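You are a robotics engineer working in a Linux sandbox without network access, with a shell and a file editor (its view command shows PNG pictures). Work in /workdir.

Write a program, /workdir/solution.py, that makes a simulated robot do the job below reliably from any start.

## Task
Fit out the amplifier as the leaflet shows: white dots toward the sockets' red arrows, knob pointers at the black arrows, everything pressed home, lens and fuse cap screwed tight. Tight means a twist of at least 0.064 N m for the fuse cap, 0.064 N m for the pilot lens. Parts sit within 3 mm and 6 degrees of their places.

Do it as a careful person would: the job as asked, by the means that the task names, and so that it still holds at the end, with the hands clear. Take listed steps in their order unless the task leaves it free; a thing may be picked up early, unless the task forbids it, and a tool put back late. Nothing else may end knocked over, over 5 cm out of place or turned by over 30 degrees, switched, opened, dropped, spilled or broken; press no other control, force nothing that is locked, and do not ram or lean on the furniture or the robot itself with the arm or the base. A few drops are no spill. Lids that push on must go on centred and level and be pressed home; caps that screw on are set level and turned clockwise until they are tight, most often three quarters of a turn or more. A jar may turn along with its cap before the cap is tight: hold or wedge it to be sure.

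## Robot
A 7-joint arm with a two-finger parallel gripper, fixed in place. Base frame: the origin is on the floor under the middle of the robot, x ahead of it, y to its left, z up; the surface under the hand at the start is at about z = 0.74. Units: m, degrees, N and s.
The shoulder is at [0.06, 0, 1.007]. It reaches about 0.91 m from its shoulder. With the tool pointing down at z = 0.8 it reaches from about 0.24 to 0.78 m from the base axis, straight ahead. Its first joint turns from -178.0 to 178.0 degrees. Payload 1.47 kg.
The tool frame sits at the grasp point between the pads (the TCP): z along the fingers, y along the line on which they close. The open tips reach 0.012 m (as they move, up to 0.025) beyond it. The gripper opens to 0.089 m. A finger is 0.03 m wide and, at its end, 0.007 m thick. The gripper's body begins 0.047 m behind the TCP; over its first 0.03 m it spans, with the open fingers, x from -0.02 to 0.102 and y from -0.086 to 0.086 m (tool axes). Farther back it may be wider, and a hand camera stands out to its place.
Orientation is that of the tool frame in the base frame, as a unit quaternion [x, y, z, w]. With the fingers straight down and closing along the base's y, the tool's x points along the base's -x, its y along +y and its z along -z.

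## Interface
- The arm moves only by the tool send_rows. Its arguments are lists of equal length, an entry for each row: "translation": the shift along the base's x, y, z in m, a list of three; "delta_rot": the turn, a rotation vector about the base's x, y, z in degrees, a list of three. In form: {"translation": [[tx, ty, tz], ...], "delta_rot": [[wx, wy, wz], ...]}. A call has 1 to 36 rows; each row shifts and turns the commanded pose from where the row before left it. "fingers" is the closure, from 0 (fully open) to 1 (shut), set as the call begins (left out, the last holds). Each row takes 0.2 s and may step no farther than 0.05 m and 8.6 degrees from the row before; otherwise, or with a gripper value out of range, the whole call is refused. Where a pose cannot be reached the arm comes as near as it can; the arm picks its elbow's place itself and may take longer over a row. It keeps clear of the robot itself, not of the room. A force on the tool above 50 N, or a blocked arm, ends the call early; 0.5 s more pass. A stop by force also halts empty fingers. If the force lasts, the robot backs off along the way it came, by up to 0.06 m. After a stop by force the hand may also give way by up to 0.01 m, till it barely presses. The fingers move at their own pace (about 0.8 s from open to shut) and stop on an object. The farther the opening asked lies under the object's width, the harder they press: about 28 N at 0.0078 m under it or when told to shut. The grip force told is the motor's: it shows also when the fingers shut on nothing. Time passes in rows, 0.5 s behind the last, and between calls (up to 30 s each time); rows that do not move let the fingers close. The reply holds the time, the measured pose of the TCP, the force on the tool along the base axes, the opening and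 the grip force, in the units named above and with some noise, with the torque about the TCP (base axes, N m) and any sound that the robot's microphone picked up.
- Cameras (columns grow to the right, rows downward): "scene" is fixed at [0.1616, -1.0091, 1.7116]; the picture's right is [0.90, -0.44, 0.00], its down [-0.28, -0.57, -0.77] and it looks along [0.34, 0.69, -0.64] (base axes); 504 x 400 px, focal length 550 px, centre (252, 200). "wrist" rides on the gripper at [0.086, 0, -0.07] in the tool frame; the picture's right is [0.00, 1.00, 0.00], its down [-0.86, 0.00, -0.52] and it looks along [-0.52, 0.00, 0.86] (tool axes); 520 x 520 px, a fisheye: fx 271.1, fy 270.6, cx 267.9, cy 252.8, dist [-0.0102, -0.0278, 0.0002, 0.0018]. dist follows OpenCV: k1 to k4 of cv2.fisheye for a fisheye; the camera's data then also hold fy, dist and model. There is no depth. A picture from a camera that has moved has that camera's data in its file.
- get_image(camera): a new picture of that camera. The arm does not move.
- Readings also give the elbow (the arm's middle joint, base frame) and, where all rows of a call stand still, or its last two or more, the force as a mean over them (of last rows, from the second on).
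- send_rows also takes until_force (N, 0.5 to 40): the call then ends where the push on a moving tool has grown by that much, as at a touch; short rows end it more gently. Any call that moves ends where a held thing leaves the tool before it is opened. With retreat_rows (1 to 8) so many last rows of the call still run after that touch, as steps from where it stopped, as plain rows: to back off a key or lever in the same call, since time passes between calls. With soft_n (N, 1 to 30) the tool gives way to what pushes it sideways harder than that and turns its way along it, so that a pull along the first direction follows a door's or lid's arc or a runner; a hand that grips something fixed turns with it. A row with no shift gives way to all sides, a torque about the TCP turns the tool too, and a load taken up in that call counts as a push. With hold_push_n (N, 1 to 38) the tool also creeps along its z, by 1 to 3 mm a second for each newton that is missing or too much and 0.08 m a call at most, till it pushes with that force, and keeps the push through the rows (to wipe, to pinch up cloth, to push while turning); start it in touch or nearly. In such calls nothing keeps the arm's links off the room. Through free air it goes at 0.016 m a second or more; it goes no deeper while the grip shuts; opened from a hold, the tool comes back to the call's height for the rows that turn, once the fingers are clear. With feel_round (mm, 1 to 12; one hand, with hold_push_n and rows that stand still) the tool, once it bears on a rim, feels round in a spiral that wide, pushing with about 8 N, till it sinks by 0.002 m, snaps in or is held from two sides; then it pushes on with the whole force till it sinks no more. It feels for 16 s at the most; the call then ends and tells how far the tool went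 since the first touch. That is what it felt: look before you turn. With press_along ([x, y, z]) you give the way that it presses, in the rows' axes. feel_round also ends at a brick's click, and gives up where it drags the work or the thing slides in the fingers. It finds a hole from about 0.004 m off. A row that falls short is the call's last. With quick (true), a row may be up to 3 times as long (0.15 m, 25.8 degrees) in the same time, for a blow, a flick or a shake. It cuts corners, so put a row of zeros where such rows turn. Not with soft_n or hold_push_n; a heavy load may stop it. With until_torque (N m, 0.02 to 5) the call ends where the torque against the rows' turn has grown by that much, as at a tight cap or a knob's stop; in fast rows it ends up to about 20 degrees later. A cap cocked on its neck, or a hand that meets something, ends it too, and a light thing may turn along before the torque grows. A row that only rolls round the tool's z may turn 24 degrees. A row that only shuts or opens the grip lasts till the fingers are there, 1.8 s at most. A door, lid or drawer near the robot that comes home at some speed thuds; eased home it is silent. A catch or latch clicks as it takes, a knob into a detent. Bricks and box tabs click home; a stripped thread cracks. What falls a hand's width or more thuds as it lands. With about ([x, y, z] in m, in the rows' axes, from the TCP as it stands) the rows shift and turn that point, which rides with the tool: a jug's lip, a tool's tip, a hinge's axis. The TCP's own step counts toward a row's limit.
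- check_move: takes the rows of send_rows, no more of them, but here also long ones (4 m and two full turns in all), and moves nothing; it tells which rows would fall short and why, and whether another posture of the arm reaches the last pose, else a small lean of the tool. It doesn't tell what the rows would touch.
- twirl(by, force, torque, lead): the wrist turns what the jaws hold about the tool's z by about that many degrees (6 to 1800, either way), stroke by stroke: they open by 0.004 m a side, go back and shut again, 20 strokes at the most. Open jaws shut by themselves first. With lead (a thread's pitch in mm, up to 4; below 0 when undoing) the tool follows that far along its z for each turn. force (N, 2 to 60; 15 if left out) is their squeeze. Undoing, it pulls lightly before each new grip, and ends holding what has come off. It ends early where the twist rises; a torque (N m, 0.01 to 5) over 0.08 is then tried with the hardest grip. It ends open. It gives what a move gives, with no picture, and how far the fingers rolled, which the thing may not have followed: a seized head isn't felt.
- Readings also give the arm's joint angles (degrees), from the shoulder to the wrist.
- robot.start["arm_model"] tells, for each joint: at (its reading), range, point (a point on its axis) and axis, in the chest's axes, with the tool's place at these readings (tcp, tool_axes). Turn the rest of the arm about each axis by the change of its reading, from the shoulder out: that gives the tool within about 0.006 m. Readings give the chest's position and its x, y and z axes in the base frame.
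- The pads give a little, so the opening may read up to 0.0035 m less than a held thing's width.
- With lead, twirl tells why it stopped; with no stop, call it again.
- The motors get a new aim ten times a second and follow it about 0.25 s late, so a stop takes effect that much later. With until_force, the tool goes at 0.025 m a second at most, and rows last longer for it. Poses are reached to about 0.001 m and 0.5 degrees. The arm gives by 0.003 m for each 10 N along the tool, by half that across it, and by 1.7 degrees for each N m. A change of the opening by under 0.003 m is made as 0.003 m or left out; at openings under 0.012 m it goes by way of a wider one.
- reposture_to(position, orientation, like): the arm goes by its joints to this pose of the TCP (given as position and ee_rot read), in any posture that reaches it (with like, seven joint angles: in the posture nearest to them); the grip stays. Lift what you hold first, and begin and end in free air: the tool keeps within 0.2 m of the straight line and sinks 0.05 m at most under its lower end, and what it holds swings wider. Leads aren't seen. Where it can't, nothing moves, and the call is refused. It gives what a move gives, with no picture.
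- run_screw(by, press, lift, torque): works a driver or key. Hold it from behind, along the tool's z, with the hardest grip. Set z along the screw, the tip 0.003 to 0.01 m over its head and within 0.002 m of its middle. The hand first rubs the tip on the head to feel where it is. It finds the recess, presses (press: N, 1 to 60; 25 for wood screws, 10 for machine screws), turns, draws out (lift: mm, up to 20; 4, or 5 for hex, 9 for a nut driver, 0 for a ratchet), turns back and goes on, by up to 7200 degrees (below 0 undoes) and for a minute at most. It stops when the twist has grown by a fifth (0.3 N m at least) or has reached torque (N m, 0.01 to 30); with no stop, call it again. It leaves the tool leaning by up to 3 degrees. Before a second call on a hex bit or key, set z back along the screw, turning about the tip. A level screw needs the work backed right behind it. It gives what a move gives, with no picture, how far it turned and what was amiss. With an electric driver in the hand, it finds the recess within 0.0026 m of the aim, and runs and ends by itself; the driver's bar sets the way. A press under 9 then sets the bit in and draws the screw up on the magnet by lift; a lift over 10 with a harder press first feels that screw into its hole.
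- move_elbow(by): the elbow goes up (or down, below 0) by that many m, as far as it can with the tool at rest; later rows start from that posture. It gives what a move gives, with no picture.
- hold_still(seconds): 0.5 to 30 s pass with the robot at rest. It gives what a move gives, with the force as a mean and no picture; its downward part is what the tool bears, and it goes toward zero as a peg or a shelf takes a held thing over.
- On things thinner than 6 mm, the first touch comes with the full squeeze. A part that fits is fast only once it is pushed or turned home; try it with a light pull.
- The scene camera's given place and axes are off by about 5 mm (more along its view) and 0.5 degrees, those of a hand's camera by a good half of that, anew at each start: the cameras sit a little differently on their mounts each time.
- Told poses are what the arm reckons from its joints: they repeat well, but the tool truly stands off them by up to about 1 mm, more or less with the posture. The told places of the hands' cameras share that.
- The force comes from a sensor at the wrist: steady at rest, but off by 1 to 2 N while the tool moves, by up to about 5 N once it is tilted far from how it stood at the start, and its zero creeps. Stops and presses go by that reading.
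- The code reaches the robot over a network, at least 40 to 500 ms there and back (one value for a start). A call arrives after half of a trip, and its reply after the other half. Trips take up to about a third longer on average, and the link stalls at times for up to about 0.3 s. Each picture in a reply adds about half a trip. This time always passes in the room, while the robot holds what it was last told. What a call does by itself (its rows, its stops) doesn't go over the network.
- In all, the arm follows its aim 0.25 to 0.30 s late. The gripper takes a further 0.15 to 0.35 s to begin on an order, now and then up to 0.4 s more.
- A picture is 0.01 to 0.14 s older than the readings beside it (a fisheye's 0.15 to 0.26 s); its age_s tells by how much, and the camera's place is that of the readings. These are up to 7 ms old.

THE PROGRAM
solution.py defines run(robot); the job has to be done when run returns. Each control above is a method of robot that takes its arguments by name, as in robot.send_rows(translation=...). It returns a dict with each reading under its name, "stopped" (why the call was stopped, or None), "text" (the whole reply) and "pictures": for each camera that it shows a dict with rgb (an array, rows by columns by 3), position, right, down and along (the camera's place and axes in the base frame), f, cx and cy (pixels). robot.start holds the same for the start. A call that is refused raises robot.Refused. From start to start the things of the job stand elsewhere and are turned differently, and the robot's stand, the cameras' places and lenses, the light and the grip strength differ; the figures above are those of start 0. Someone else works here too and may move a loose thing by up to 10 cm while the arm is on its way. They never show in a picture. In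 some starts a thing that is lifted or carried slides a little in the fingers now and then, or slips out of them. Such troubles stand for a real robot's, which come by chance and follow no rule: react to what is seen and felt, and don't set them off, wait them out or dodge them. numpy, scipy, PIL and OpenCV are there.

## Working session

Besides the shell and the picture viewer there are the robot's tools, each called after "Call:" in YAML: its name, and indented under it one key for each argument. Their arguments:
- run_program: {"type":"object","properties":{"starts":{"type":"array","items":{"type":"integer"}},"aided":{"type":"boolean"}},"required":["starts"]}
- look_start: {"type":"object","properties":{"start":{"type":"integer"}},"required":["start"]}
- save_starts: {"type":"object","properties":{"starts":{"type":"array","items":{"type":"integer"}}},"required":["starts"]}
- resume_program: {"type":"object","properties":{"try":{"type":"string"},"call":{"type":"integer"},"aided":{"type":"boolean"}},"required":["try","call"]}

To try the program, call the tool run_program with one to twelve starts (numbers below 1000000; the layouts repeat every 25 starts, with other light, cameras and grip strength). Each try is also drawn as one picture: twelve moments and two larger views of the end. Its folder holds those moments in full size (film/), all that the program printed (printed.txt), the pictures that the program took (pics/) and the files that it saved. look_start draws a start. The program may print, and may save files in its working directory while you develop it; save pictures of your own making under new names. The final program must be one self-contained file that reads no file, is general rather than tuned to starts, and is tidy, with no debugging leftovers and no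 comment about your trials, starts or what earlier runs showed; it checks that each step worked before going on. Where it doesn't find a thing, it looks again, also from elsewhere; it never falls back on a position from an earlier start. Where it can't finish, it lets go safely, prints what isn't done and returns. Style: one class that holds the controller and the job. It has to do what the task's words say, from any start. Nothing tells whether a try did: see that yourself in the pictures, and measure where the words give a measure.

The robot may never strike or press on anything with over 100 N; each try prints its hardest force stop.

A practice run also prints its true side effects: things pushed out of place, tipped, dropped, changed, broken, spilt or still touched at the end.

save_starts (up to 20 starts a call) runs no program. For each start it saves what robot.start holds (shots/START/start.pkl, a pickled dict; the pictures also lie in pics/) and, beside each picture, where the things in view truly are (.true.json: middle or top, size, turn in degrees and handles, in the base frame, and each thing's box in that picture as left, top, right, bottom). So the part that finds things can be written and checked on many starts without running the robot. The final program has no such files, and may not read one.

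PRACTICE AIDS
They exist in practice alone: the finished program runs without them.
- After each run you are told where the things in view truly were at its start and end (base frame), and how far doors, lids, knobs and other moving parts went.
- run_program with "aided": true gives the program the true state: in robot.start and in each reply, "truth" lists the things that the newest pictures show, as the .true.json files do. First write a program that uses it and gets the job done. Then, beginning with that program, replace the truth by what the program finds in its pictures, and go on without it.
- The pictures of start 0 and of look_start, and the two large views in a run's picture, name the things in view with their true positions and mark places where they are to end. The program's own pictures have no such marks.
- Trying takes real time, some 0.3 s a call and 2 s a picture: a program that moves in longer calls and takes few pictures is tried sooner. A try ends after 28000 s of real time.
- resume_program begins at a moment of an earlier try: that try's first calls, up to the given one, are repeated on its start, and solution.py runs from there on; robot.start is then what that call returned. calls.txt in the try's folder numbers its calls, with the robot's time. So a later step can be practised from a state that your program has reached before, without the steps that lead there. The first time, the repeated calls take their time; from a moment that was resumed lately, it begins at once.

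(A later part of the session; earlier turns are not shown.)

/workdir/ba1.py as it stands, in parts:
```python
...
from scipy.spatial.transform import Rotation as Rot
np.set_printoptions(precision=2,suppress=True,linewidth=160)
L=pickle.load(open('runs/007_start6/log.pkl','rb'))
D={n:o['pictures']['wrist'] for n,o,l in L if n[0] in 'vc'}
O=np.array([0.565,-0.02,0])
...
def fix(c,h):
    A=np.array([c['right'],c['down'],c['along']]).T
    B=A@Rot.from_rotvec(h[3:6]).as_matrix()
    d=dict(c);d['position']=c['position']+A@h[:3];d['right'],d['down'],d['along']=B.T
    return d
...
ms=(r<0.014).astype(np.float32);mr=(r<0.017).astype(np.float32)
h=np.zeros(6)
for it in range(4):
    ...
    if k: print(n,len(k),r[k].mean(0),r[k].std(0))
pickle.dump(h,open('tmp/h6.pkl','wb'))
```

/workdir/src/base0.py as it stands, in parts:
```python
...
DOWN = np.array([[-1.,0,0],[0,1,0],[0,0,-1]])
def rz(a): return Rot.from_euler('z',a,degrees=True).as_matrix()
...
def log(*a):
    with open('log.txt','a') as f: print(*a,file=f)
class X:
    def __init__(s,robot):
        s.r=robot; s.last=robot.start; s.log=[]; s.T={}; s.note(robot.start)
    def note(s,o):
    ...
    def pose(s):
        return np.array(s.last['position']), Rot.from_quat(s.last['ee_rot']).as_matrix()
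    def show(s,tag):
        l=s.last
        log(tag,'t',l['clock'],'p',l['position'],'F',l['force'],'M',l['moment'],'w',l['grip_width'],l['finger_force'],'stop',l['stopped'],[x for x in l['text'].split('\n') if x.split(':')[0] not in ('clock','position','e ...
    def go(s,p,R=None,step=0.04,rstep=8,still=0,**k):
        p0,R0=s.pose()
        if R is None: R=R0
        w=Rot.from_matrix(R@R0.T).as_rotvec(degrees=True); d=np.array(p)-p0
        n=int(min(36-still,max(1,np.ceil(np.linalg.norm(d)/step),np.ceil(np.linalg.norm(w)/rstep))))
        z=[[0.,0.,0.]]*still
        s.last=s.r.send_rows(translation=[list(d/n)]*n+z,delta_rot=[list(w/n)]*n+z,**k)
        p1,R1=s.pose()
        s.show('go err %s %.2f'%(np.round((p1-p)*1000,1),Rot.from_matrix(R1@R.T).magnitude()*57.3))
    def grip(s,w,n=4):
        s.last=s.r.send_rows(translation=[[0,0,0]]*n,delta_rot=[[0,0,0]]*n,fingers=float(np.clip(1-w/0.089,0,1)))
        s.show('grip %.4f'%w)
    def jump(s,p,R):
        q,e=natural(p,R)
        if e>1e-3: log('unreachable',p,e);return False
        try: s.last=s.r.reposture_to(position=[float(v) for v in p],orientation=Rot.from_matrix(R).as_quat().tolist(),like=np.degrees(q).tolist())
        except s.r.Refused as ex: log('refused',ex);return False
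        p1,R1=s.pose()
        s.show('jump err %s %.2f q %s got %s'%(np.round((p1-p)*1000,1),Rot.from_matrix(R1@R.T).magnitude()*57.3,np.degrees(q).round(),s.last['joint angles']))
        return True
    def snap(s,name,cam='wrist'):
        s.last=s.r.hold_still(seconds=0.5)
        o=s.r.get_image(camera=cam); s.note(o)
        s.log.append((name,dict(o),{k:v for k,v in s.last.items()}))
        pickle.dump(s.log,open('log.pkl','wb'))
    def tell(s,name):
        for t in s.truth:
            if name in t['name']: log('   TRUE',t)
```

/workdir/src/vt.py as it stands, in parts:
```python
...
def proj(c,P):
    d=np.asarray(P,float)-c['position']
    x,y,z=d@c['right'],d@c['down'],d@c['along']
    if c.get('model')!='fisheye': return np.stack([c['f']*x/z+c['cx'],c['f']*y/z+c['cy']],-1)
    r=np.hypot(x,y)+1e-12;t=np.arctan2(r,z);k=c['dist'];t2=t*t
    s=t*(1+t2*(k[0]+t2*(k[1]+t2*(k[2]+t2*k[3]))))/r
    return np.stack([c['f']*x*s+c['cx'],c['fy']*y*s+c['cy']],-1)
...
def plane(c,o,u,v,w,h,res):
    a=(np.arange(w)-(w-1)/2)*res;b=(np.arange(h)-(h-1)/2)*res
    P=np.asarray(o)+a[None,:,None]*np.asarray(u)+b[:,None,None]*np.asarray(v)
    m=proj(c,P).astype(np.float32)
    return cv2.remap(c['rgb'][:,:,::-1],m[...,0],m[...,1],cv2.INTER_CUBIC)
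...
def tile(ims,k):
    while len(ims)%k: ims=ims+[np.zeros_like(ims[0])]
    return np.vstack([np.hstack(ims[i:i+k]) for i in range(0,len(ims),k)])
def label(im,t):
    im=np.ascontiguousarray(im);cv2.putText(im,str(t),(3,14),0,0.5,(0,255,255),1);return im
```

```bash
cd /workdir; cut -c1-420 runs/008_start12/log.txt | grep -v "^jump" | sed -e 's/ M \[[^]]*\]//' -e "s/'size[^]]*\], //" -e "s/'name': //" ; python3 - <<'E'
import sys;sys.path.insert(0,'src')
from vt import *
L=pickle.load(open('runs/008_start12/log.pkl','rb'))
ims=[label(cv2.resize(o['pictures']['wrist']['rgb'][::-1,::-1,::-1][70:370,130:380],None,fx=1.5,fy=1.5,interpolation=cv2.INTER_CUBIC),n) for n,o,l in L if n in('grip','held','over','felt')]
cv2.imwrite('tmp/a.png',tile(ims,5))
E
```

```text
----- plug-in capacitor
{'plug-in capacitor', 'centre': [0.7, 0.205, 0.789], 'yaw': -102.0, 'tilt': 0, 'foot_top_z': [0.749, 0.829]}
grip 0.0500 t 11.5 p [0.7, 0.2049, 0.93] F [0.1, -0.1, -0.2] w 0.05 0.1 stop None ['mean force: [0.02, -0.03, -0.08]']
go err [0.1 0.2 1. ] 0.36 t 13.6 p [0.7001, 0.2052, 0.818] F [0.1, 0.0, 0.5] w 0.05 0.1 stop None 
go err [-0.4  0.2 -0.9] 0.36 t 14.5 p [0.6996, 0.2052, 0.8161] F [0.1, -0.1, -0.1] w 0.05 0.0 stop None 
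grip 0.0250 t 18.8 p [0.6997, 0.205, 0.8164] F [0.0, 0.1, 0.0] w 0.0328 27.4 stop None ['mean force: [0.08, 0.05, 0.05]']
go err [-0.1 -0.1 -1.8] 0.27 t 22.8 p [0.6999, 0.2049, 0.9682] F [0.0, -0.1, -1.0] w 0.0328 27.4 stop None 
   TRUE {'plug-in capacitor', 'centre': [0.7, 0.205, 0.943], 'yaw': -102.0, 'tilt': 1, 'foot_top_z': [0.903, 0.983]}
go err [ 0.9 -0.7  0.8] 0.17 t 28.9 p [0.6259, 0.0113, 0.8968] F [0.0, -0.1, -0.3] w 0.0328 27.8 stop None 
go err [0.  0.4 0.1] 0.17 t 29.9 p [0.625, 0.0124, 0.8941] F [0.0, 0.0, -0.8] w 0.0328 27.0 stop None 
   TRUE {'plug-in capacitor', 'centre': [0.624, 0.012, 0.867], 'yaw': -90.0, 'tilt': 1, 'foot_top_z': [0.827, 0.907]}
go err [ 0.3  0.1 17.4] 0.23 t 34.1 p [0.6253, 0.0121, 0.8834] F [0.2, 0.2, -0.7] w 0.0328 26.8 stop stopped in row 8: the force on the tool changed by as much as was asked; the commanded pose now lies on the row's line, as far along as the tool got ["stopped in row 8: the force on the tool changed by as much as was asked; the commanded pose now lies on the row's line, as far along as the tool 
   TRUE {'plug-in capacitor', 'centre': [0.624, 0.012, 0.857], 'yaw': -89.0, 'tilt': 1, 'foot_top_z': [0.817, 0.897]}
feel t 54.2 p [0.6288, 0.0125, 0.8732] F [-6.1, 1.4, 8.9] w 0.0328 27.2 stop None ['mean force: [-0.87, 1.5, 6.98]', 'the tool went since the first touch: [0.003, 0.0002, -0.0004]']
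   TRUE {'plug-in capacitor', 'centre': [0.628, 0.012, 0.846], 'yaw': -91.0, 'tilt': 2, 'foot_top_z': [0.806, 0.887]}
feel t 59.8 p [0.6345, 0.0086, 0.8446] F [-5.5, -2.9, 26.5] w 0.0324 25.7 stop None ['mean force: [-8.42, -1.26, 25.19]', 'heard: snap']
   TRUE {'plug-in capacitor', 'centre': [0.627, 0.012, 0.845], 'yaw': -86.0, 'tilt': 0, 'foot_top_z': [0.806, 0.885]}
grip 0.0450 t 64.7 p [0.6344, 0.0082, 0.8432] F [0.1, 0.1, 0.0] w 0.0448 0.1 stop None ['mean force: [-0.18, -0.04, 0.26]']
   TRUE {'plug-in capacitor', 'centre': [0.627, 0.012, 0.845], 'yaw': -86.0, 'tilt': 0, 'foot_top_z': [0.806, 0.885]}
go err [ -5.4   3.5 -16.2] 0.12 t 68.7 p [0.6196, 0.0155, 0.9638] F [0.0, 0.0, -0.1] w 0.0448 0.0 stop None 
   TRUE {'plug-in capacitor', 'centre': [0.627, 0.012, 0.845], 'yaw': -86.0, 'tilt': 0, 'foot_top_z': [0.806, 0.885]}
----- preamp valve
{'preamp valve', 'centre': [0.625, 0.28, 0.784], 'yaw': -105.0, 'tilt': 0, 'foot_top_z': [0.749, 0.819]}
grip 0.0500 t 78.8 p [0.625, 0.28, 0.9297] F [0.1, -0.2, -0.2] w 0.05 0.1 stop None ['mean force: [0.16, -0.14, 0.01]']
go err [ 0.1 -0.3  0.3] 0.40 t 81.0 p [0.6251, 0.2797, 0.8073] F [0.3, 0.0, 0.2] w 0.05 0.0 stop None 
go err [-0.1 -0.3  0.6] 0.26 t 82.0 p [0.6249, 0.2797, 0.8076] F [0.0, -0.2, 0.0] w 0.05 0.0 stop None 
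grip 0.0200 t 86.3 p [0.6249, 0.2797, 0.8076] F [-0.1, 0.0, 0.1] w 0.028 27.9 stop None ['mean force: [0.03, -0.09, 0.16]']
go err [-0.6 -0.2 -0.9] 0.26 t 90.6 p [0.6244, 0.2798, 0.9691] F [0.2, 0.0, -0.6] w 0.028 27.1 stop None 
   TRUE {'preamp valve', 'centre': [0.703, 0.142, 0.763], 'yaw': 169.0, 'tilt': 93, 'foot_top_z': [0.743, 0.783]}
   TRUE {'preamp valve', 'centre': [0.625, 0.28, 0.946], 'yaw': -105.0, 'tilt': 0, 'foot_top_z': [0.911, 0.981]}
go err [0.  0.5 0.3] 0.07 t 95.9 p [0.555, 0.1055, 0.8863] F [0.0, 0.2, -0.3] w 0.028 27.0 stop None 
go err [ 0.   0.3 -0.3] 0.13 t 96.9 p [0.555, 0.1053, 0.8837] F [0.1, -0.2, -0.3] w 0.028 27.3 stop None 
   TRUE {'preamp valve', 'centre': [0.703, 0.142, 0.763], 'yaw': 169.0, 'tilt': 93, 'foot_top_z': [0.743, 0.783]}
   TRUE {'preamp valve', 'centre': [0.555, 0.105, 0.861], 'yaw': -91.0, 'tilt': 0, 'foot_top_z': [0.826, 0.896]}
go err [ 1.  -0.1 16.1] 0.62 t 101.3 p [0.556, 0.1049, 0.8721] F [2.2, 0.7, 0.3] w 0.028 27.0 stop stopped in row 10: the force on the tool changed by as much as was asked; the commanded pose now lies on the row's line, as far along as the tool got ["stopped in row 10: the force on the tool changed by as much as was asked; the commanded pose now lies on the row's line, as far along as the tool go
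   TRUE {'preamp valve', 'centre': [0.703, 0.142, 0.763], 'yaw': 169.0, 'tilt': 93, 'foot_top_z': [0.743, 0.783]}
   TRUE {'preamp valve', 'centre': [0.556, 0.105, 0.849], 'yaw': -90.0, 'tilt': 1, 'foot_top_z': [0.814, 0.884]}
feel t 121.0 p [0.5576, 0.1049, 0.8646] F [-1.3, -2.0, 7.9] w 0.028 26.8 stop None ['mean force: [1.58, 0.55, 7.5]', 'the tool went since the first touch: [0.0008, 0.0, 0.0]']
   TRUE {'preamp valve', 'centre': [0.703, 0.142, 0.763], 'yaw': 169.0, 'tilt': 93, 'foot_top_z': [0.743, 0.783]}
   TRUE {'preamp valve', 'centre': [0.557, 0.105, 0.841], 'yaw': -90.0, 'tilt': 1, 'foot_top_z': [0.806, 0.876]}
feel t 126.5 p [0.5578, 0.105, 0.8634] F [-15.5, -5.3, 34.2] w 0.028 27.5 stop None ['mean force: [-14.74, -5.14, 32.32]', 'heard: snap']
   TRUE {'preamp valve', 'centre': [0.703, 0.142, 0.763], 'yaw': 169.0, 'tilt': 93, 'foot_top_z': [0.743, 0.783]}
   TRUE {'preamp valve', 'centre': [0.557, 0.105, 0.84], 'yaw': -91.0, 'tilt': 0, 'foot_top_z': [0.806, 0.875]}
grip 0.0450 t 131.0 p [0.5579, 0.105, 0.8635] F [-0.2, 0.0, 0.3] w 0.0448 0.0 stop None ['mean force: [0.26, 0.06, 0.25]']
   TRUE {'preamp valve', 'centre': [0.703, 0.142, 0.763], 'yaw': 169.0, 'tilt': 93, 'foot_top_z': [0.743, 0.783]}
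   TRUE {'preamp valve', 'centre': [0.557, 0.105, 0.84], 'yaw': -91.0, 'tilt': 0, 'foot_top_z': [0.806, 0.875]}
go err [ -1.3   1.6 -19.4] 0.62 t 134.7 p [0.5537, 0.1066, 0.9606] F [0.2, -0.2, -0.2] w 0.0448 0.1 stop None 
   TRUE {'preamp valve', 'centre': [0.703, 0.142, 0.763], 'yaw': 169.0, 'tilt': 93, 'foot_top_z': [0.743, 0.783]}
   TRUE {'preamp valve', 'centre': [0.557, 0.105, 0.84], 'yaw': -91.0, 'tilt': 0, 'foot_top_z': [0.806, 0.875]}
----- power valve
{'power valve', 'centre': [0.625, -0.245, 0.794], 'yaw': -108.0, 'tilt': 0, 'foot_top_z': [0.749, 0.839]}
grip 0.0500 t 144.8 p [0.6246, -0.2451, 0.9296] F [0.6, 0.0, 0.1] w 0.0496 0.0 stop None ['mean force: [0.36, 0.05, -0.02]']
go err [ 0.4 -0.1 -0.1] 0.27 t 147.0 p [0.6254, -0.2451, 0.8269] F [0.6, -0.1, 0.2] w 0.0496 0.1 stop None 
go err [ 0.4 -0.1  0.1] 0.42 t 148.0 p [0.6254, -0.2451, 0.8271] F [0.4, 0.1, 0.0] w 0.0496 0.1 stop None 
grip 0.0200 t 152.3 p [0.6254, -0.245, 0.8273] F [0.3, 0.2, 0.2] w 0.0296 23.4 stop None ['mean force: [0.31, 0.14, 0.11]']
go err [-0.1  0.  -0.4] 0.14 t 156.3 p [0.6249, -0.245, 0.9696] F [0.4, 0.1, -1.0] w 0.0296 23.7 stop None 
   TRUE {'power valve', 'centre': [0.625, -0.245, 0.937], 'yaw': -108.0, 'tilt': 1, 'foot_top_z': [0.892, 0.982]}
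   TRUE {'power valve', 'centre': [0.556, -0.205, 0.763], 'yaw': 82.0, 'tilt': 91, 'foot_top_z': [0.744, 0.782]}
go err [ 0.8 -0.1 -0.1] 0.12 t 161.3 p [0.5558, -0.1201, 0.9059] F [0.2, -0.2, -0.5] w 0.0296 23.8 stop None 
go err [-0.5 -0.5 -0.7] 0.12 t 162.3 p [0.5545, -0.1205, 0.9033] F [0.3, 0.1, -0.3] w 0.0296 23.5 stop None 
   TRUE {'power valve', 'centre': [0.554, -0.121, 0.87], 'yaw': -90.0, 'tilt': 1, 'foot_top_z': [0.825, 0.915]}
   TRUE {'power valve', 'centre': [0.556, -0.205, 0.763], 'yaw': 82.0, 'tilt': 91, 'foot_top_z': [0.744, 0.782]}
go err [ 0.2  0.2 19.3] 0.17 t 166.1 p [0.5552, -0.1198, 0.8953] F [0.9, 0.1, 0.1] w 0.0296 23.4 stop stopped in row 7: the force on the tool changed by as much as was asked; the commanded pose now lies on the row's line, as far along as the tool got ["stopped in row 7: the force on the tool changed by as much as was asked; the commanded pose now lies on the row's line, as far along as the tool g
   TRUE {'power valve', 'centre': [0.555, -0.12, 0.862], 'yaw': -90.0, 'tilt': 1, 'foot_top_z': [0.817, 0.907]}
   TRUE {'power valve', 'centre': [0.556, -0.205, 0.763], 'yaw': 82.0, 'tilt': 91, 'foot_top_z': [0.744, 0.782]}
feel t 185.9 p [0.5584, -0.1205, 0.8844] F [0.2, 1.7, 6.7] w 0.0292 22.9 stop None ['mean force: [0.42, 0.22, 7.26]', 'the tool went since the first touch: [0.002, -0.0005, -0.0002]']
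   TRUE {'power valve', 'centre': [0.558, -0.121, 0.851], 'yaw': -90.0, 'tilt': 1, 'foot_top_z': [0.806, 0.897]}
   TRUE {'power valve', 'centre': [0.556, -0.205, 0.763], 'yaw': 82.0, 'tilt': 91, 'foot_top_z': [0.744, 0.782]}
feel t 191.4 p [0.5616, -0.1219, 0.8702] F [-6.8, 2.1, 31.0] w 0.0292 23.8 stop None ['mean force: [-8.33, 3.39, 28.22]', 'heard: snap']
   TRUE {'power valve', 'centre': [0.558, -0.12, 0.85], 'yaw': -92.0, 'tilt': 0, 'foot_top_z': [0.805, 0.895]}
   TRUE {'power valve', 'centre': [0.556, -0.205, 0.763], 'yaw': 82.0, 'tilt': 91, 'foot_top_z': [0.744, 0.782]}
grip 0.0450 t 195.5 p [0.562, -0.122, 0.8697] F [0.2, 0.0, -0.2] w 0.0452 0.0 stop None ['mean force: [0.28, 0.11, 0.07]']
   TRUE {'power valve', 'centre': [0.558, -0.12, 0.85], 'yaw': -92.0, 'tilt': 0, 'foot_top_z': [0.806, 0.895]}
   TRUE {'power valve', 'centre': [0.556, -0.205, 0.763], 'yaw': 82.0, 'tilt': 91, 'foot_top_z': [0.744, 0.782]}
go err [ -4.6   0.6 -19. ] 0.97 t 199.2 p [0.5504, -0.1194, 0.961] F [0.3, 0.2, -0.3] w 0.0452 0.0 stop None 
   TRUE {'power valve', 'centre': [0.558, -0.12, 0.85], 'yaw': -92.0, 'tilt': 0, 'foot_top_z': [0.806, 0.895]}
   TRUE {'power valve', 'centre': [0.556, -0.205, 0.763], 'yaw': 82.0, 'tilt': 91, 'foot_top_z': [0.744, 0.782]}
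```

View /workdir/tmp/a.png

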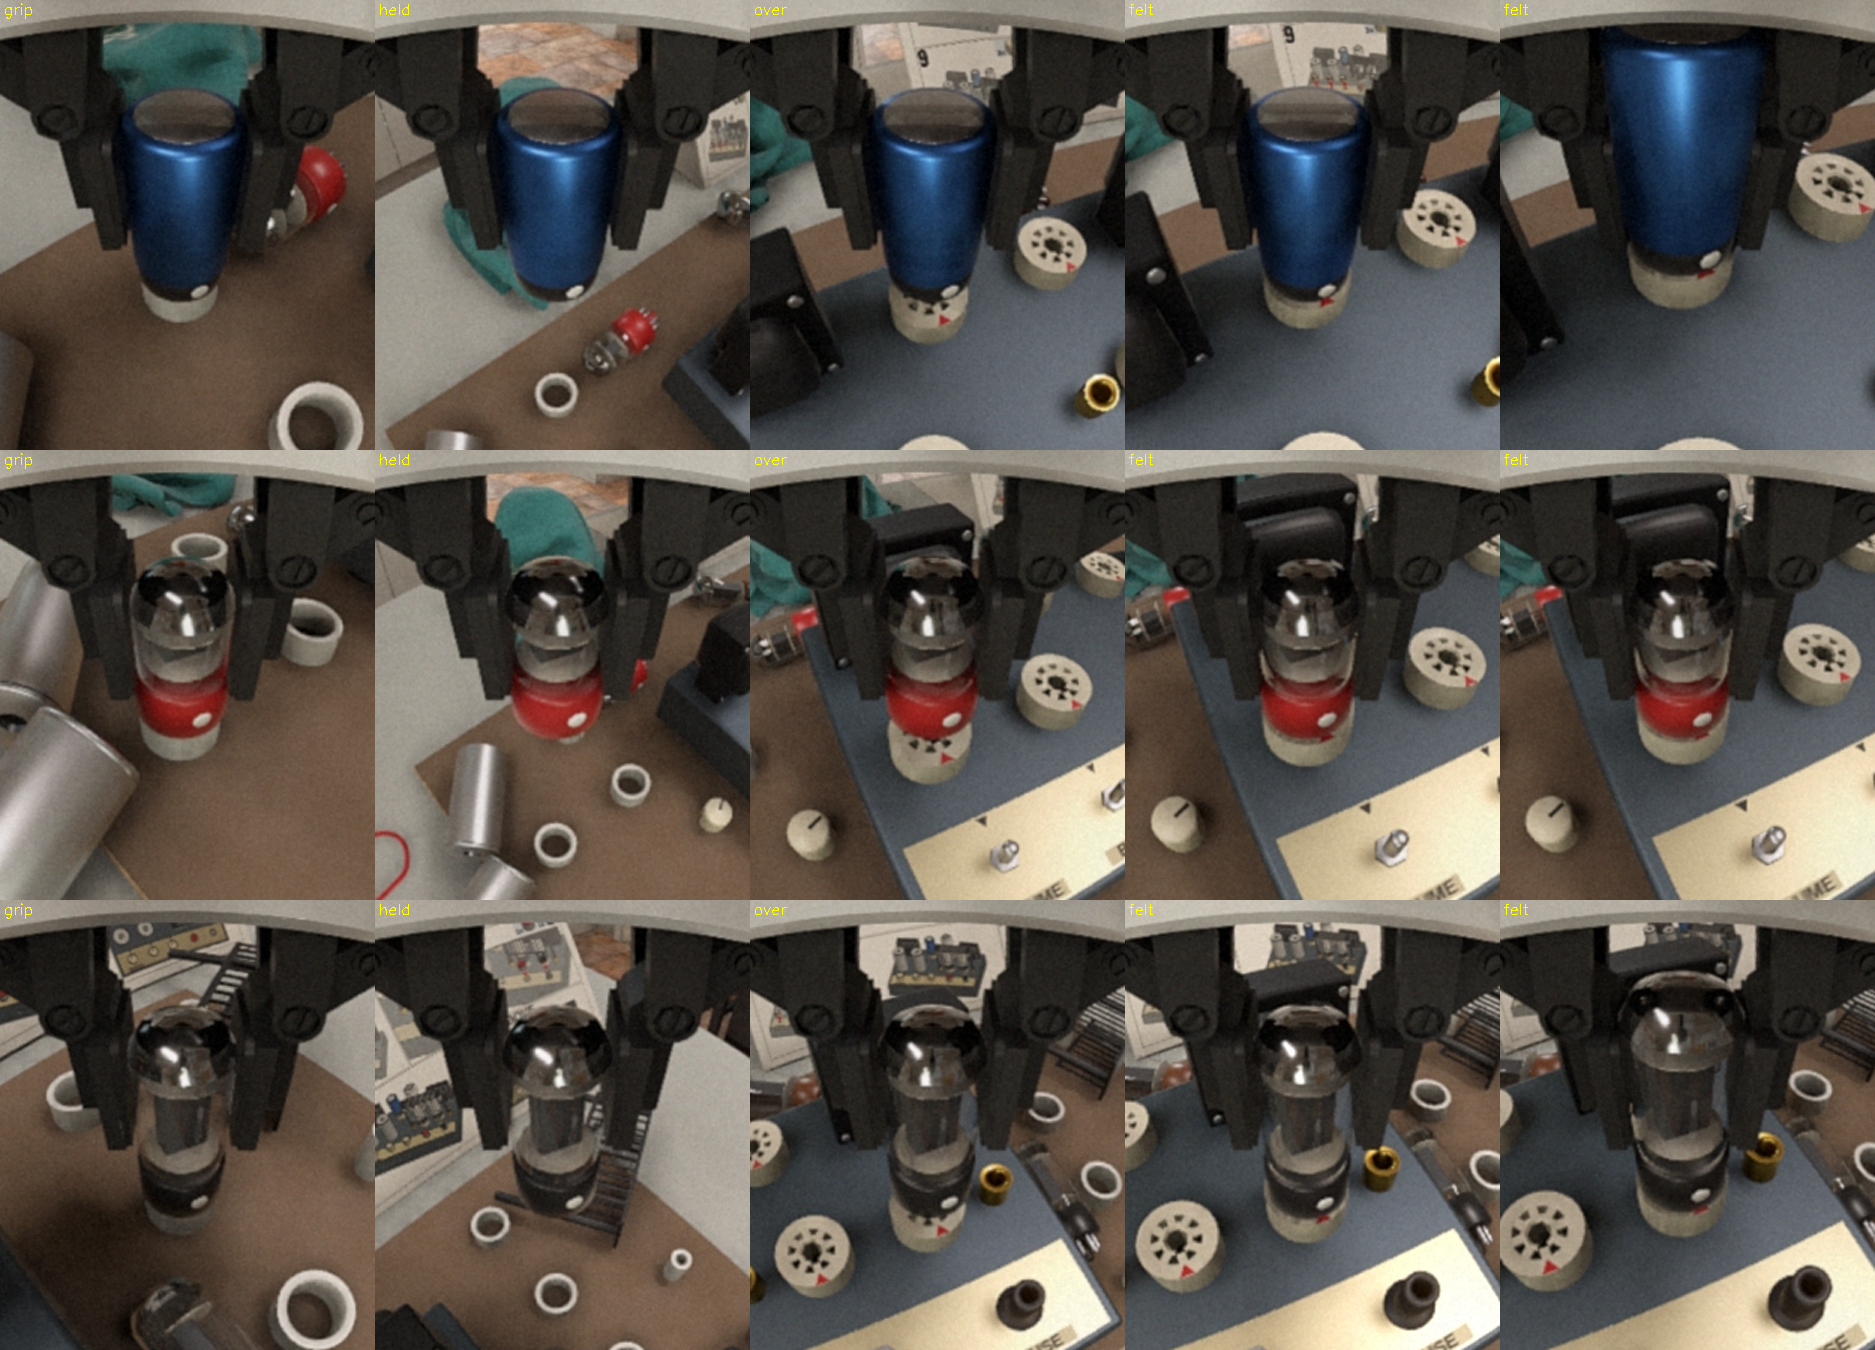

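```bash
cd /workdir
cat > meas.py <<'E'
import sys;sys.path.insert(0,'src')
from vt import *
from scipy.optimize import least_squares
from scipy.spatial.transform import Rotation as Rot
exec(open('ba1.py').read().split("h=np.zeros(6)")[0].split("np.set_print")[1].split('\n',1)[1].replace("if n[0] in 'vc'","if n[0] in 'vcs'"))
F=np.array([(-8,125,817.5),(-8,62,817.5),(-8,-46,817.5),(-8,-100,817.5),(62,32,817.5),(62,-32,817.5),(60,225,761),(60,300,761),(135,225,761),(-10,-225,761),(60,-225,761),(135,-225,761)])/1000
h=pickle.load(open('tmp/h6.pkl','rb'))
off=np.array([-0.002,0,0])
for it in range(3):
    obs=[]
    for n,c0 in D.items():
        if n[0]!='v': continue
        c=fix(c0,h)
        for j,f in enumerate(F):
            f=f+off;d=f+O-c['position'];uv=proj(c,f+O)
            if -d[2]/np.linalg.norm(d)<0.65 or np.hypot(*(uv-[260,260]))>235 or uv[1]>400: continue
            S=15
            p=plane(c,f+O,[0,-1,0],[-1,0,0],201+2*S,201+2*S,res).astype(np.float32).mean(2)
            m=cv2.matchTemplate(p,sock if j<6 else ring,cv2.TM_CCOEFF_NORMED,mask=ms if j<6 else mr)
            y,x=np.unravel_index(np.argmax(m),m.shape)
            if m[y,x]<0.6: continue
            obs.append((n,j,proj(c,f+O+[-(y-S)*res,-(x-S)*res,0]),m[y,x]))
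    def fun(v):
        C={n:fix(c,v[:6]) for n,c in D.items()};P=F+O+[v[6],v[7],0]
        return np.concatenate([proj(C[n],P[j])-uv for n,j,uv,_ in obs])
    s=least_squares(fun,np.r_[h,off[:2]],loss='soft_l1',f_scale=0.5,x_scale=0.001)
    h=s.x[:6];off[:2]=s.x[6:]
    print(np.std(s.fun),h*1000,off*1000)
C={n:fix(c,h) for n,c in D.items()}
for c in C.values(): c['position']=c['position']-off
pickle.dump(C,open('tmp/C6.pkl','wb'))
E
python3 meas.py; cat >> src/vt.py <<'E'
def ticks(im,res,step=0.005,z0=0):
    im=np.ascontiguousarray(im);h,w=im.shape[:2]
    for k in range(-40,41):
        X=int(round((w-1)/2+k*step/res));Y=int(round((h-1)/2-k*step/res))
        for j in range(-40,41):
            YY=int(round((h-1)/2-j*step/res))
            if 0<=X<w and 0<=YY<h: cv2.circle(im,(X,YY),1,(0,0,255) if k==0 or j==0 else (0,255,0),-1)
        if 0<=Y<h: cv2.putText(im,'%d'%round((z0+k*step)*1000),(1,Y+4),0,0.35,(0,255,255),1)
    return im
def side(c,o,size=0.05,n=320,step=0.005):
    d=np.asarray(o)-c['position'];d[2]=0;d/=np.linalg.norm(d)
    return ticks(plane(c,o,np.cross(d,[0,0,1]),[0,0,-1],n,n,size/n),size/n,step,o[2])
def top(c,o,size=0.05,n=320,step=0.005):
    return ticks(plane(c,o,[0,-1,0],[-1,0,0],n,n,size/n),size/n,step)
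E
python3 - <<'E'
import sys;sys.path.insert(0,'src')
from vt import *
C=pickle.load(open('tmp/C6.pkl','rb'));O=np.array([0.565,-0.02,0])
ims=[]
for f,s,t,z in (((-65,115),'s19','c24',820),((-65,62),'s18','c24',820),((-65,9),'s18','c23',820),((-65,-52),'s17','c22',813),((-65,-115),'s16','c21',826),((-8,-12),'s17','v5',816),((-8,-134),'s16','v0',816),((-75,-210),'s15','v1',760)):
    o=O+[f[0]/1000,f[1]/1000,0.815 if z>800 else 0.765]
    ims.append(label(side(C[s],o),f))
    o[2]=z/1000
    ims.append(label(top(C[t],o),z))
ims.append(side(C['s15'],O+[0.011,-0.305,0.77]));ims.append(side(C['s17'],O+[-0.008,-0.046,0.815]))
cv2.imwrite('tmp/a.png',tile(ims,6))
E
```

```text
0.28374319927320446 [-2.56102264 -1.38549822  1.04991763 -0.07691861 -1.38360744 -6.50570669] [-1.75115264  0.10110216  0.        ]
0.2895592491747249 [-2.52194033 -1.50944174  1.02328373 -0.64977806 -1.56499231 -6.59711566] [-1.73347737  0.08990618  0.        ]
0.3031000381425907 [-2.57537947 -1.4239052   1.04776733 -0.24368292 -1.33204205 -6.55618789] [-1.75563608  0.0921388   0.        ]
```

View /workdir/tmp/a.png

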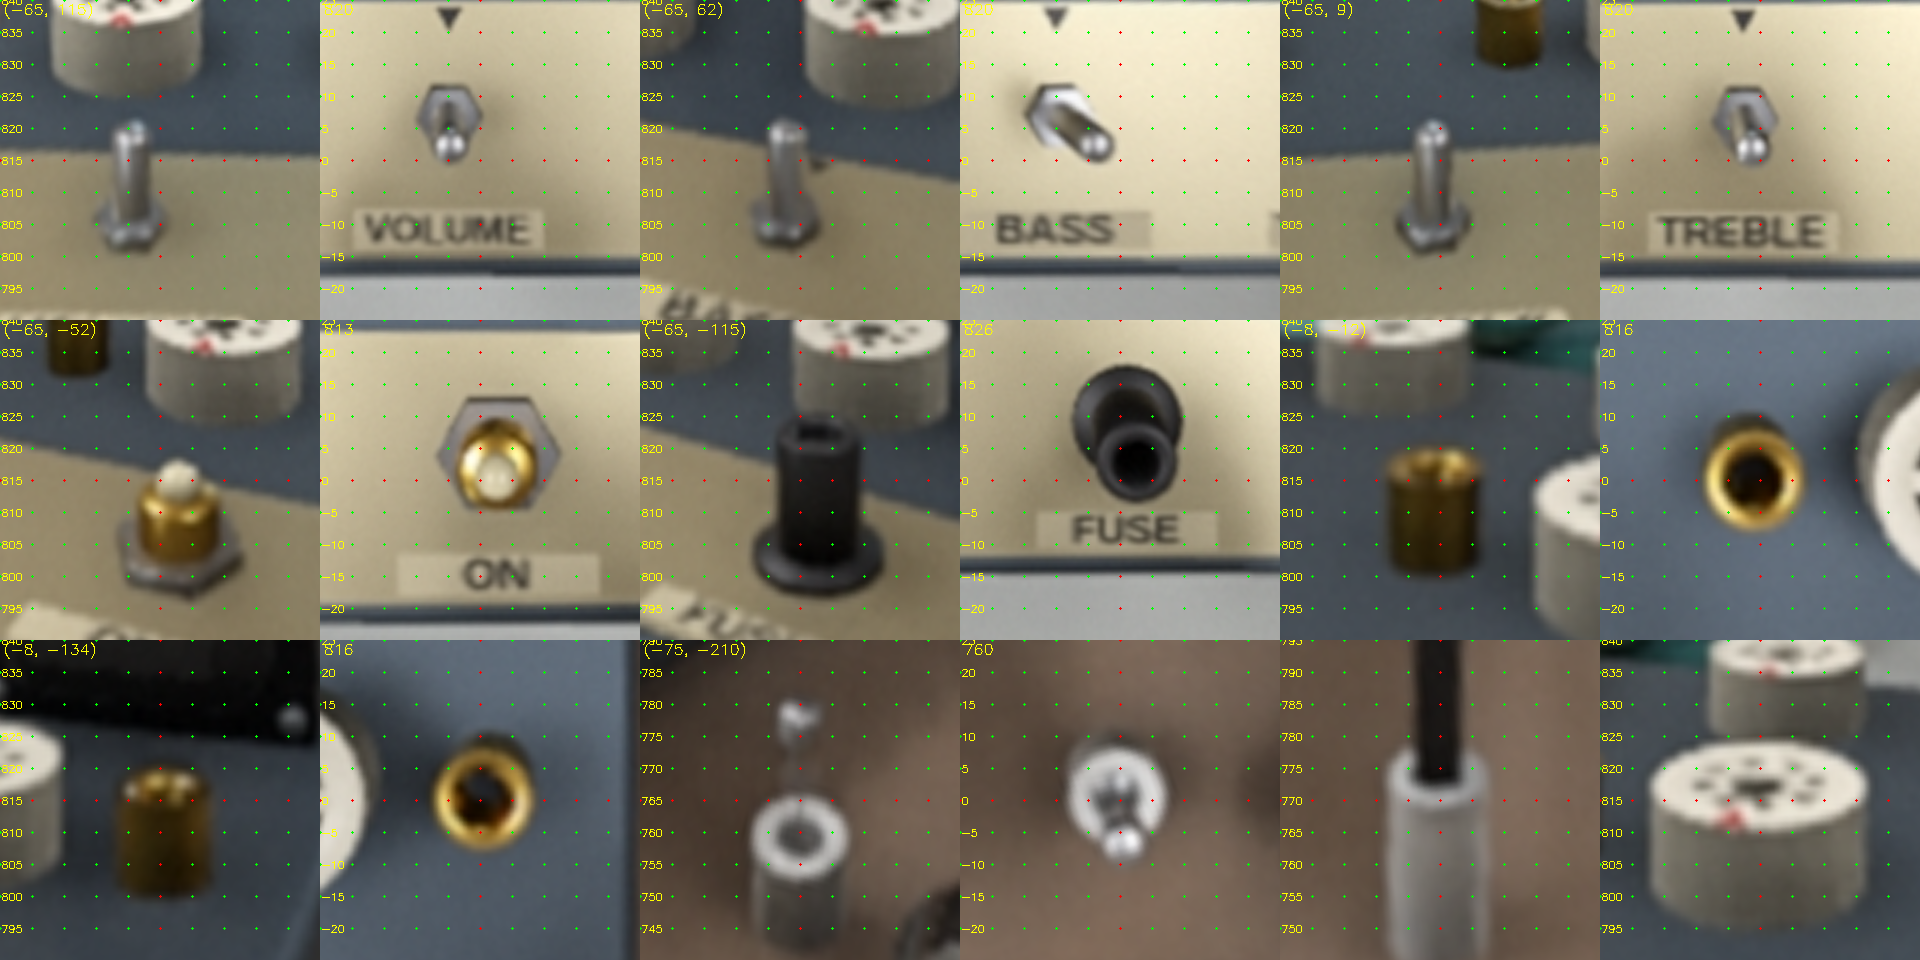

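```bash
cd /workdir
python3 - <<'E'
s=open('src/base0.py').read()
s=s.replace("s.T={}; s.note","s.cmd=None; s.note")
s=s.replace("""        p0,R0=s.pose()
        if R is None""","""        p0,R0=s.cmd or s.pose()
        if R is None""")
s=s.replace("""        p1,R1=s.pose()
        s.show('go err""","""        p1,R1=s.pose()
        s.cmd=None if s.last['stopped'] or 'hold_push_n' in k or 'soft_n' in k else (np.array(p,float),R)
        s.show('go err""")
s=s.replace("""        p1,R1=s.pose()
        s.show('jump err""","""        p1,R1=s.pose();s.cmd=(np.array(p,float),R)
        s.show('jump err""")
s=s.replace("'stop',l['stopped'],[x for x","[x[:130] for x")
s=s.replace("""        for t in s.truth:
            if name in t['name']: log('   TRUE',t)""","""        T=[t for t in s.truth if name in t['name']]
        if T:
            t=min(T,key=lambda t:np.linalg.norm(np.array(t['centre'][:2])-s.pose()[0][:2]));log('   TRUE',t['name'],t['centre'],t['yaw'],t['tilt'],t['foot_top_z'],{k:v for k,v in t.items() if k not in('name','centre','yaw','tilt','foot_top_z','size','box')} or '')
            return t
    def look(s,tag,name):
        s.snap(tag);return s.tell(name)
    def push(s,n,rows=10,**k):
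        s.last=s.r.send_rows(translation=[[0,0,0]]*rows,delta_rot=[[0,0,0]]*rows,hold_push_n=n,**k);s.cmd=None;s.show('push %s %s'%(n,k))
    def dz(s,d,**k):
        s.go((s.cmd or s.pose())[0]+[0,0,d],**k)""")
open('src/base0.py','w').write(s)
E
cat src/base0.py - > solution.py <<'E'
def run(robot):
    x=X(robot)
    O=np.array([0.565,-0.22,0])
    def K(a,b,z): return O+[a/1000,b/1000,z]
    def fetch(name,at,R,z,wo,wg):
        log('-----',name)
        x.jump([at[0],at[1],0.93],R);x.grip(wo)
        x.go([at[0],at[1],z],R,step=0.02);x.look('around',name)
        x.grip(wg,6);x.go([at[0],at[1],0.96],R,step=0.02);x.look('held',name)
    def press(name,f=35):
        x.dz(0.04);x.grip(0);x.dz(-0.07,step=0.004,until_force=f);x.dz(0.04);x.look('pressed',name)
    # guard
    fetch('guard',K(75,-305,0),rz(180)@DOWN,0.858,0.065,0.036)
    R=rz(90)@DOWN
    x.jump(K(-9,-73,0.98),R);x.go(K(-9,-73,0.935),R,step=0.02);x.look('over','guard')
    x.dz(-0.04,step=0.002,until_force=6);x.look('touch','guard')
    x.dz(-0.02,step=0.002,until_force=20);x.look('touch','guard')
    x.grip(0.06);press('guard');x.dz(0.05)
    # fuse
    R=rz(180)@DOWN
    fetch('cartridge',K(-76,-210,0),R,0.794,0.025,0.003)
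    x.jump(K(-63,-117,0.97),R);x.go(K(-63,-117,0.875),R,step=0.02);x.look('over','cartridge')
    x.go(K(-63,-117,0.85),step=0.002,until_force=2);x.look('touch','cartridge')
    x.grip(0.02);x.look('let','cartridge');press('cartridge',15);x.dz(0.08)
    # cap, lens
    for name,at,z,tg,zo in (('fuse cap',(0.524,-0.465),0.780,(-63,-117),0.872),('lens',(0.517,-0.556),0.775,(-63,-50),0.852)):
        fetch(name,at,R,z,0.04,0.012)
        x.jump(K(*tg,0.97),R);x.go(K(*tg,zo),R,step=0.02);x.look('over',name)
        x.dz(-0.04,step=0.002,until_force=4);x.look('touch',name)
        for i in range(2):
            x.last=robot.twirl(by=720,force=30,torque=0.1,lead=1.5);x.cmd=None;x.show('twirl');log(x.last['text'][-500:]);x.look('twirled',name)
        x.dz(0.1,step=0.02)
    # knob
    fetch('knob',(0.549,-0.01),rz(180+25)@DOWN,0.7745,0.04,0.014)
    x.jump(K(-63,65,0.97),R);x.go(K(-63,65,0.852),R,step=0.02);x.look('over','knob')
    x.dz(-0.04,step=0.002,until_force=5);x.look('touch','knob')
    x.dz(-0.02,step=0.002,until_force=20);x.look('touch','knob')
    x.grip(0.04);press('knob');x.dz(0.08)
E
```

```text
(no output)
```

Call:
run_program:
  starts: [1]
  aided: true

```text
start 1: the program ran to its end; ended at 328 s after 124 calls; force stops 0; side effects: none; picture: runs/009_start1/film.png
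truly, at the start (base frame, m): plug-in capacitor middle [0.795, -0.005, 0.756], turned -56.0 degrees; rectifier valve middle [0.726, -0.204, 0.766], turned -10.0 degrees; preamp valve middle [0.723, -0.08, 0.763], turned 104.0 degrees; preamp valve middle [0.521, 0.037, 0.763], turned -176.0 degrees; power valve middle [0.733, -0.394, 0.763], turned -145.0 degrees; power valve middle [0.369, -0.544, 0.755], turned -131.0 degrees; valve shield middle [0.52, 0.142, 0.766], turned 97.0 degrees; valve shield middle [0.651, 0.142, 0.766], turned 85.0 degrees; valve guard middle [0.64, -0.525, 0.798], turned 0.0 degrees; fuse cap middle [0.525, -0.465, 0.76], turned -145.0 degrees; pilot lens middle [0.518, -0.556, 0.757], turned -38.0 degrees; pointer knob middle [0.55, -0.01, 0.756], turned -65.0 degrees; pointer knob middle [0.445, 0.002, 0.753], turned 156.0 degrees; pointer knob middle [0.458, 0.099, 0.756], turned -119.0 degrees
truly, at the end (base frame, m): plug-in capacitor middle [0.795, -0.005, 0.756], turned -56.0 degrees; rectifier valve middle [0.726, -0.204, 0.766], turned -10.0 degrees; preamp valve middle [0.723, -0.08, 0.763], turned 103.0 degrees; preamp valve middle [0.53, 0.041, 0.763], turned 31.0 degrees; power valve middle [0.733, -0.394, 0.763], turned -146.0 degrees; power valve middle [0.369, -0.544, 0.755], turned -131.0 degrees; valve shield middle [0.583, 0.15, 0.765], turned -130.0 degrees; valve shield middle [0.633, 0.144, 0.765], turned 168.0 degrees; valve guard middle [0.64, -0.525, 0.798], turned 0.0 degrees; fuse cap middle [0.501, -0.338, 0.83], turned -12.0 degrees; pilot lens middle [0.536, -0.299, 0.813], turned 176.0 degrees; pointer knob middle [0.548, -0.006, 0.756], turned -64.0 degrees; pointer knob middle [0.445, 0.002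, 0.753], turned 156.0 degrees; pointer knob middle [0.458, 0.099, 0.756], turned -119.0 degrees; amplifier chassis middle [0.565, -0.22, 0.809], turned -90.0 degrees; brown kit board middle [0.605, -0.22, 0.757], turned -90.0 degrees
```

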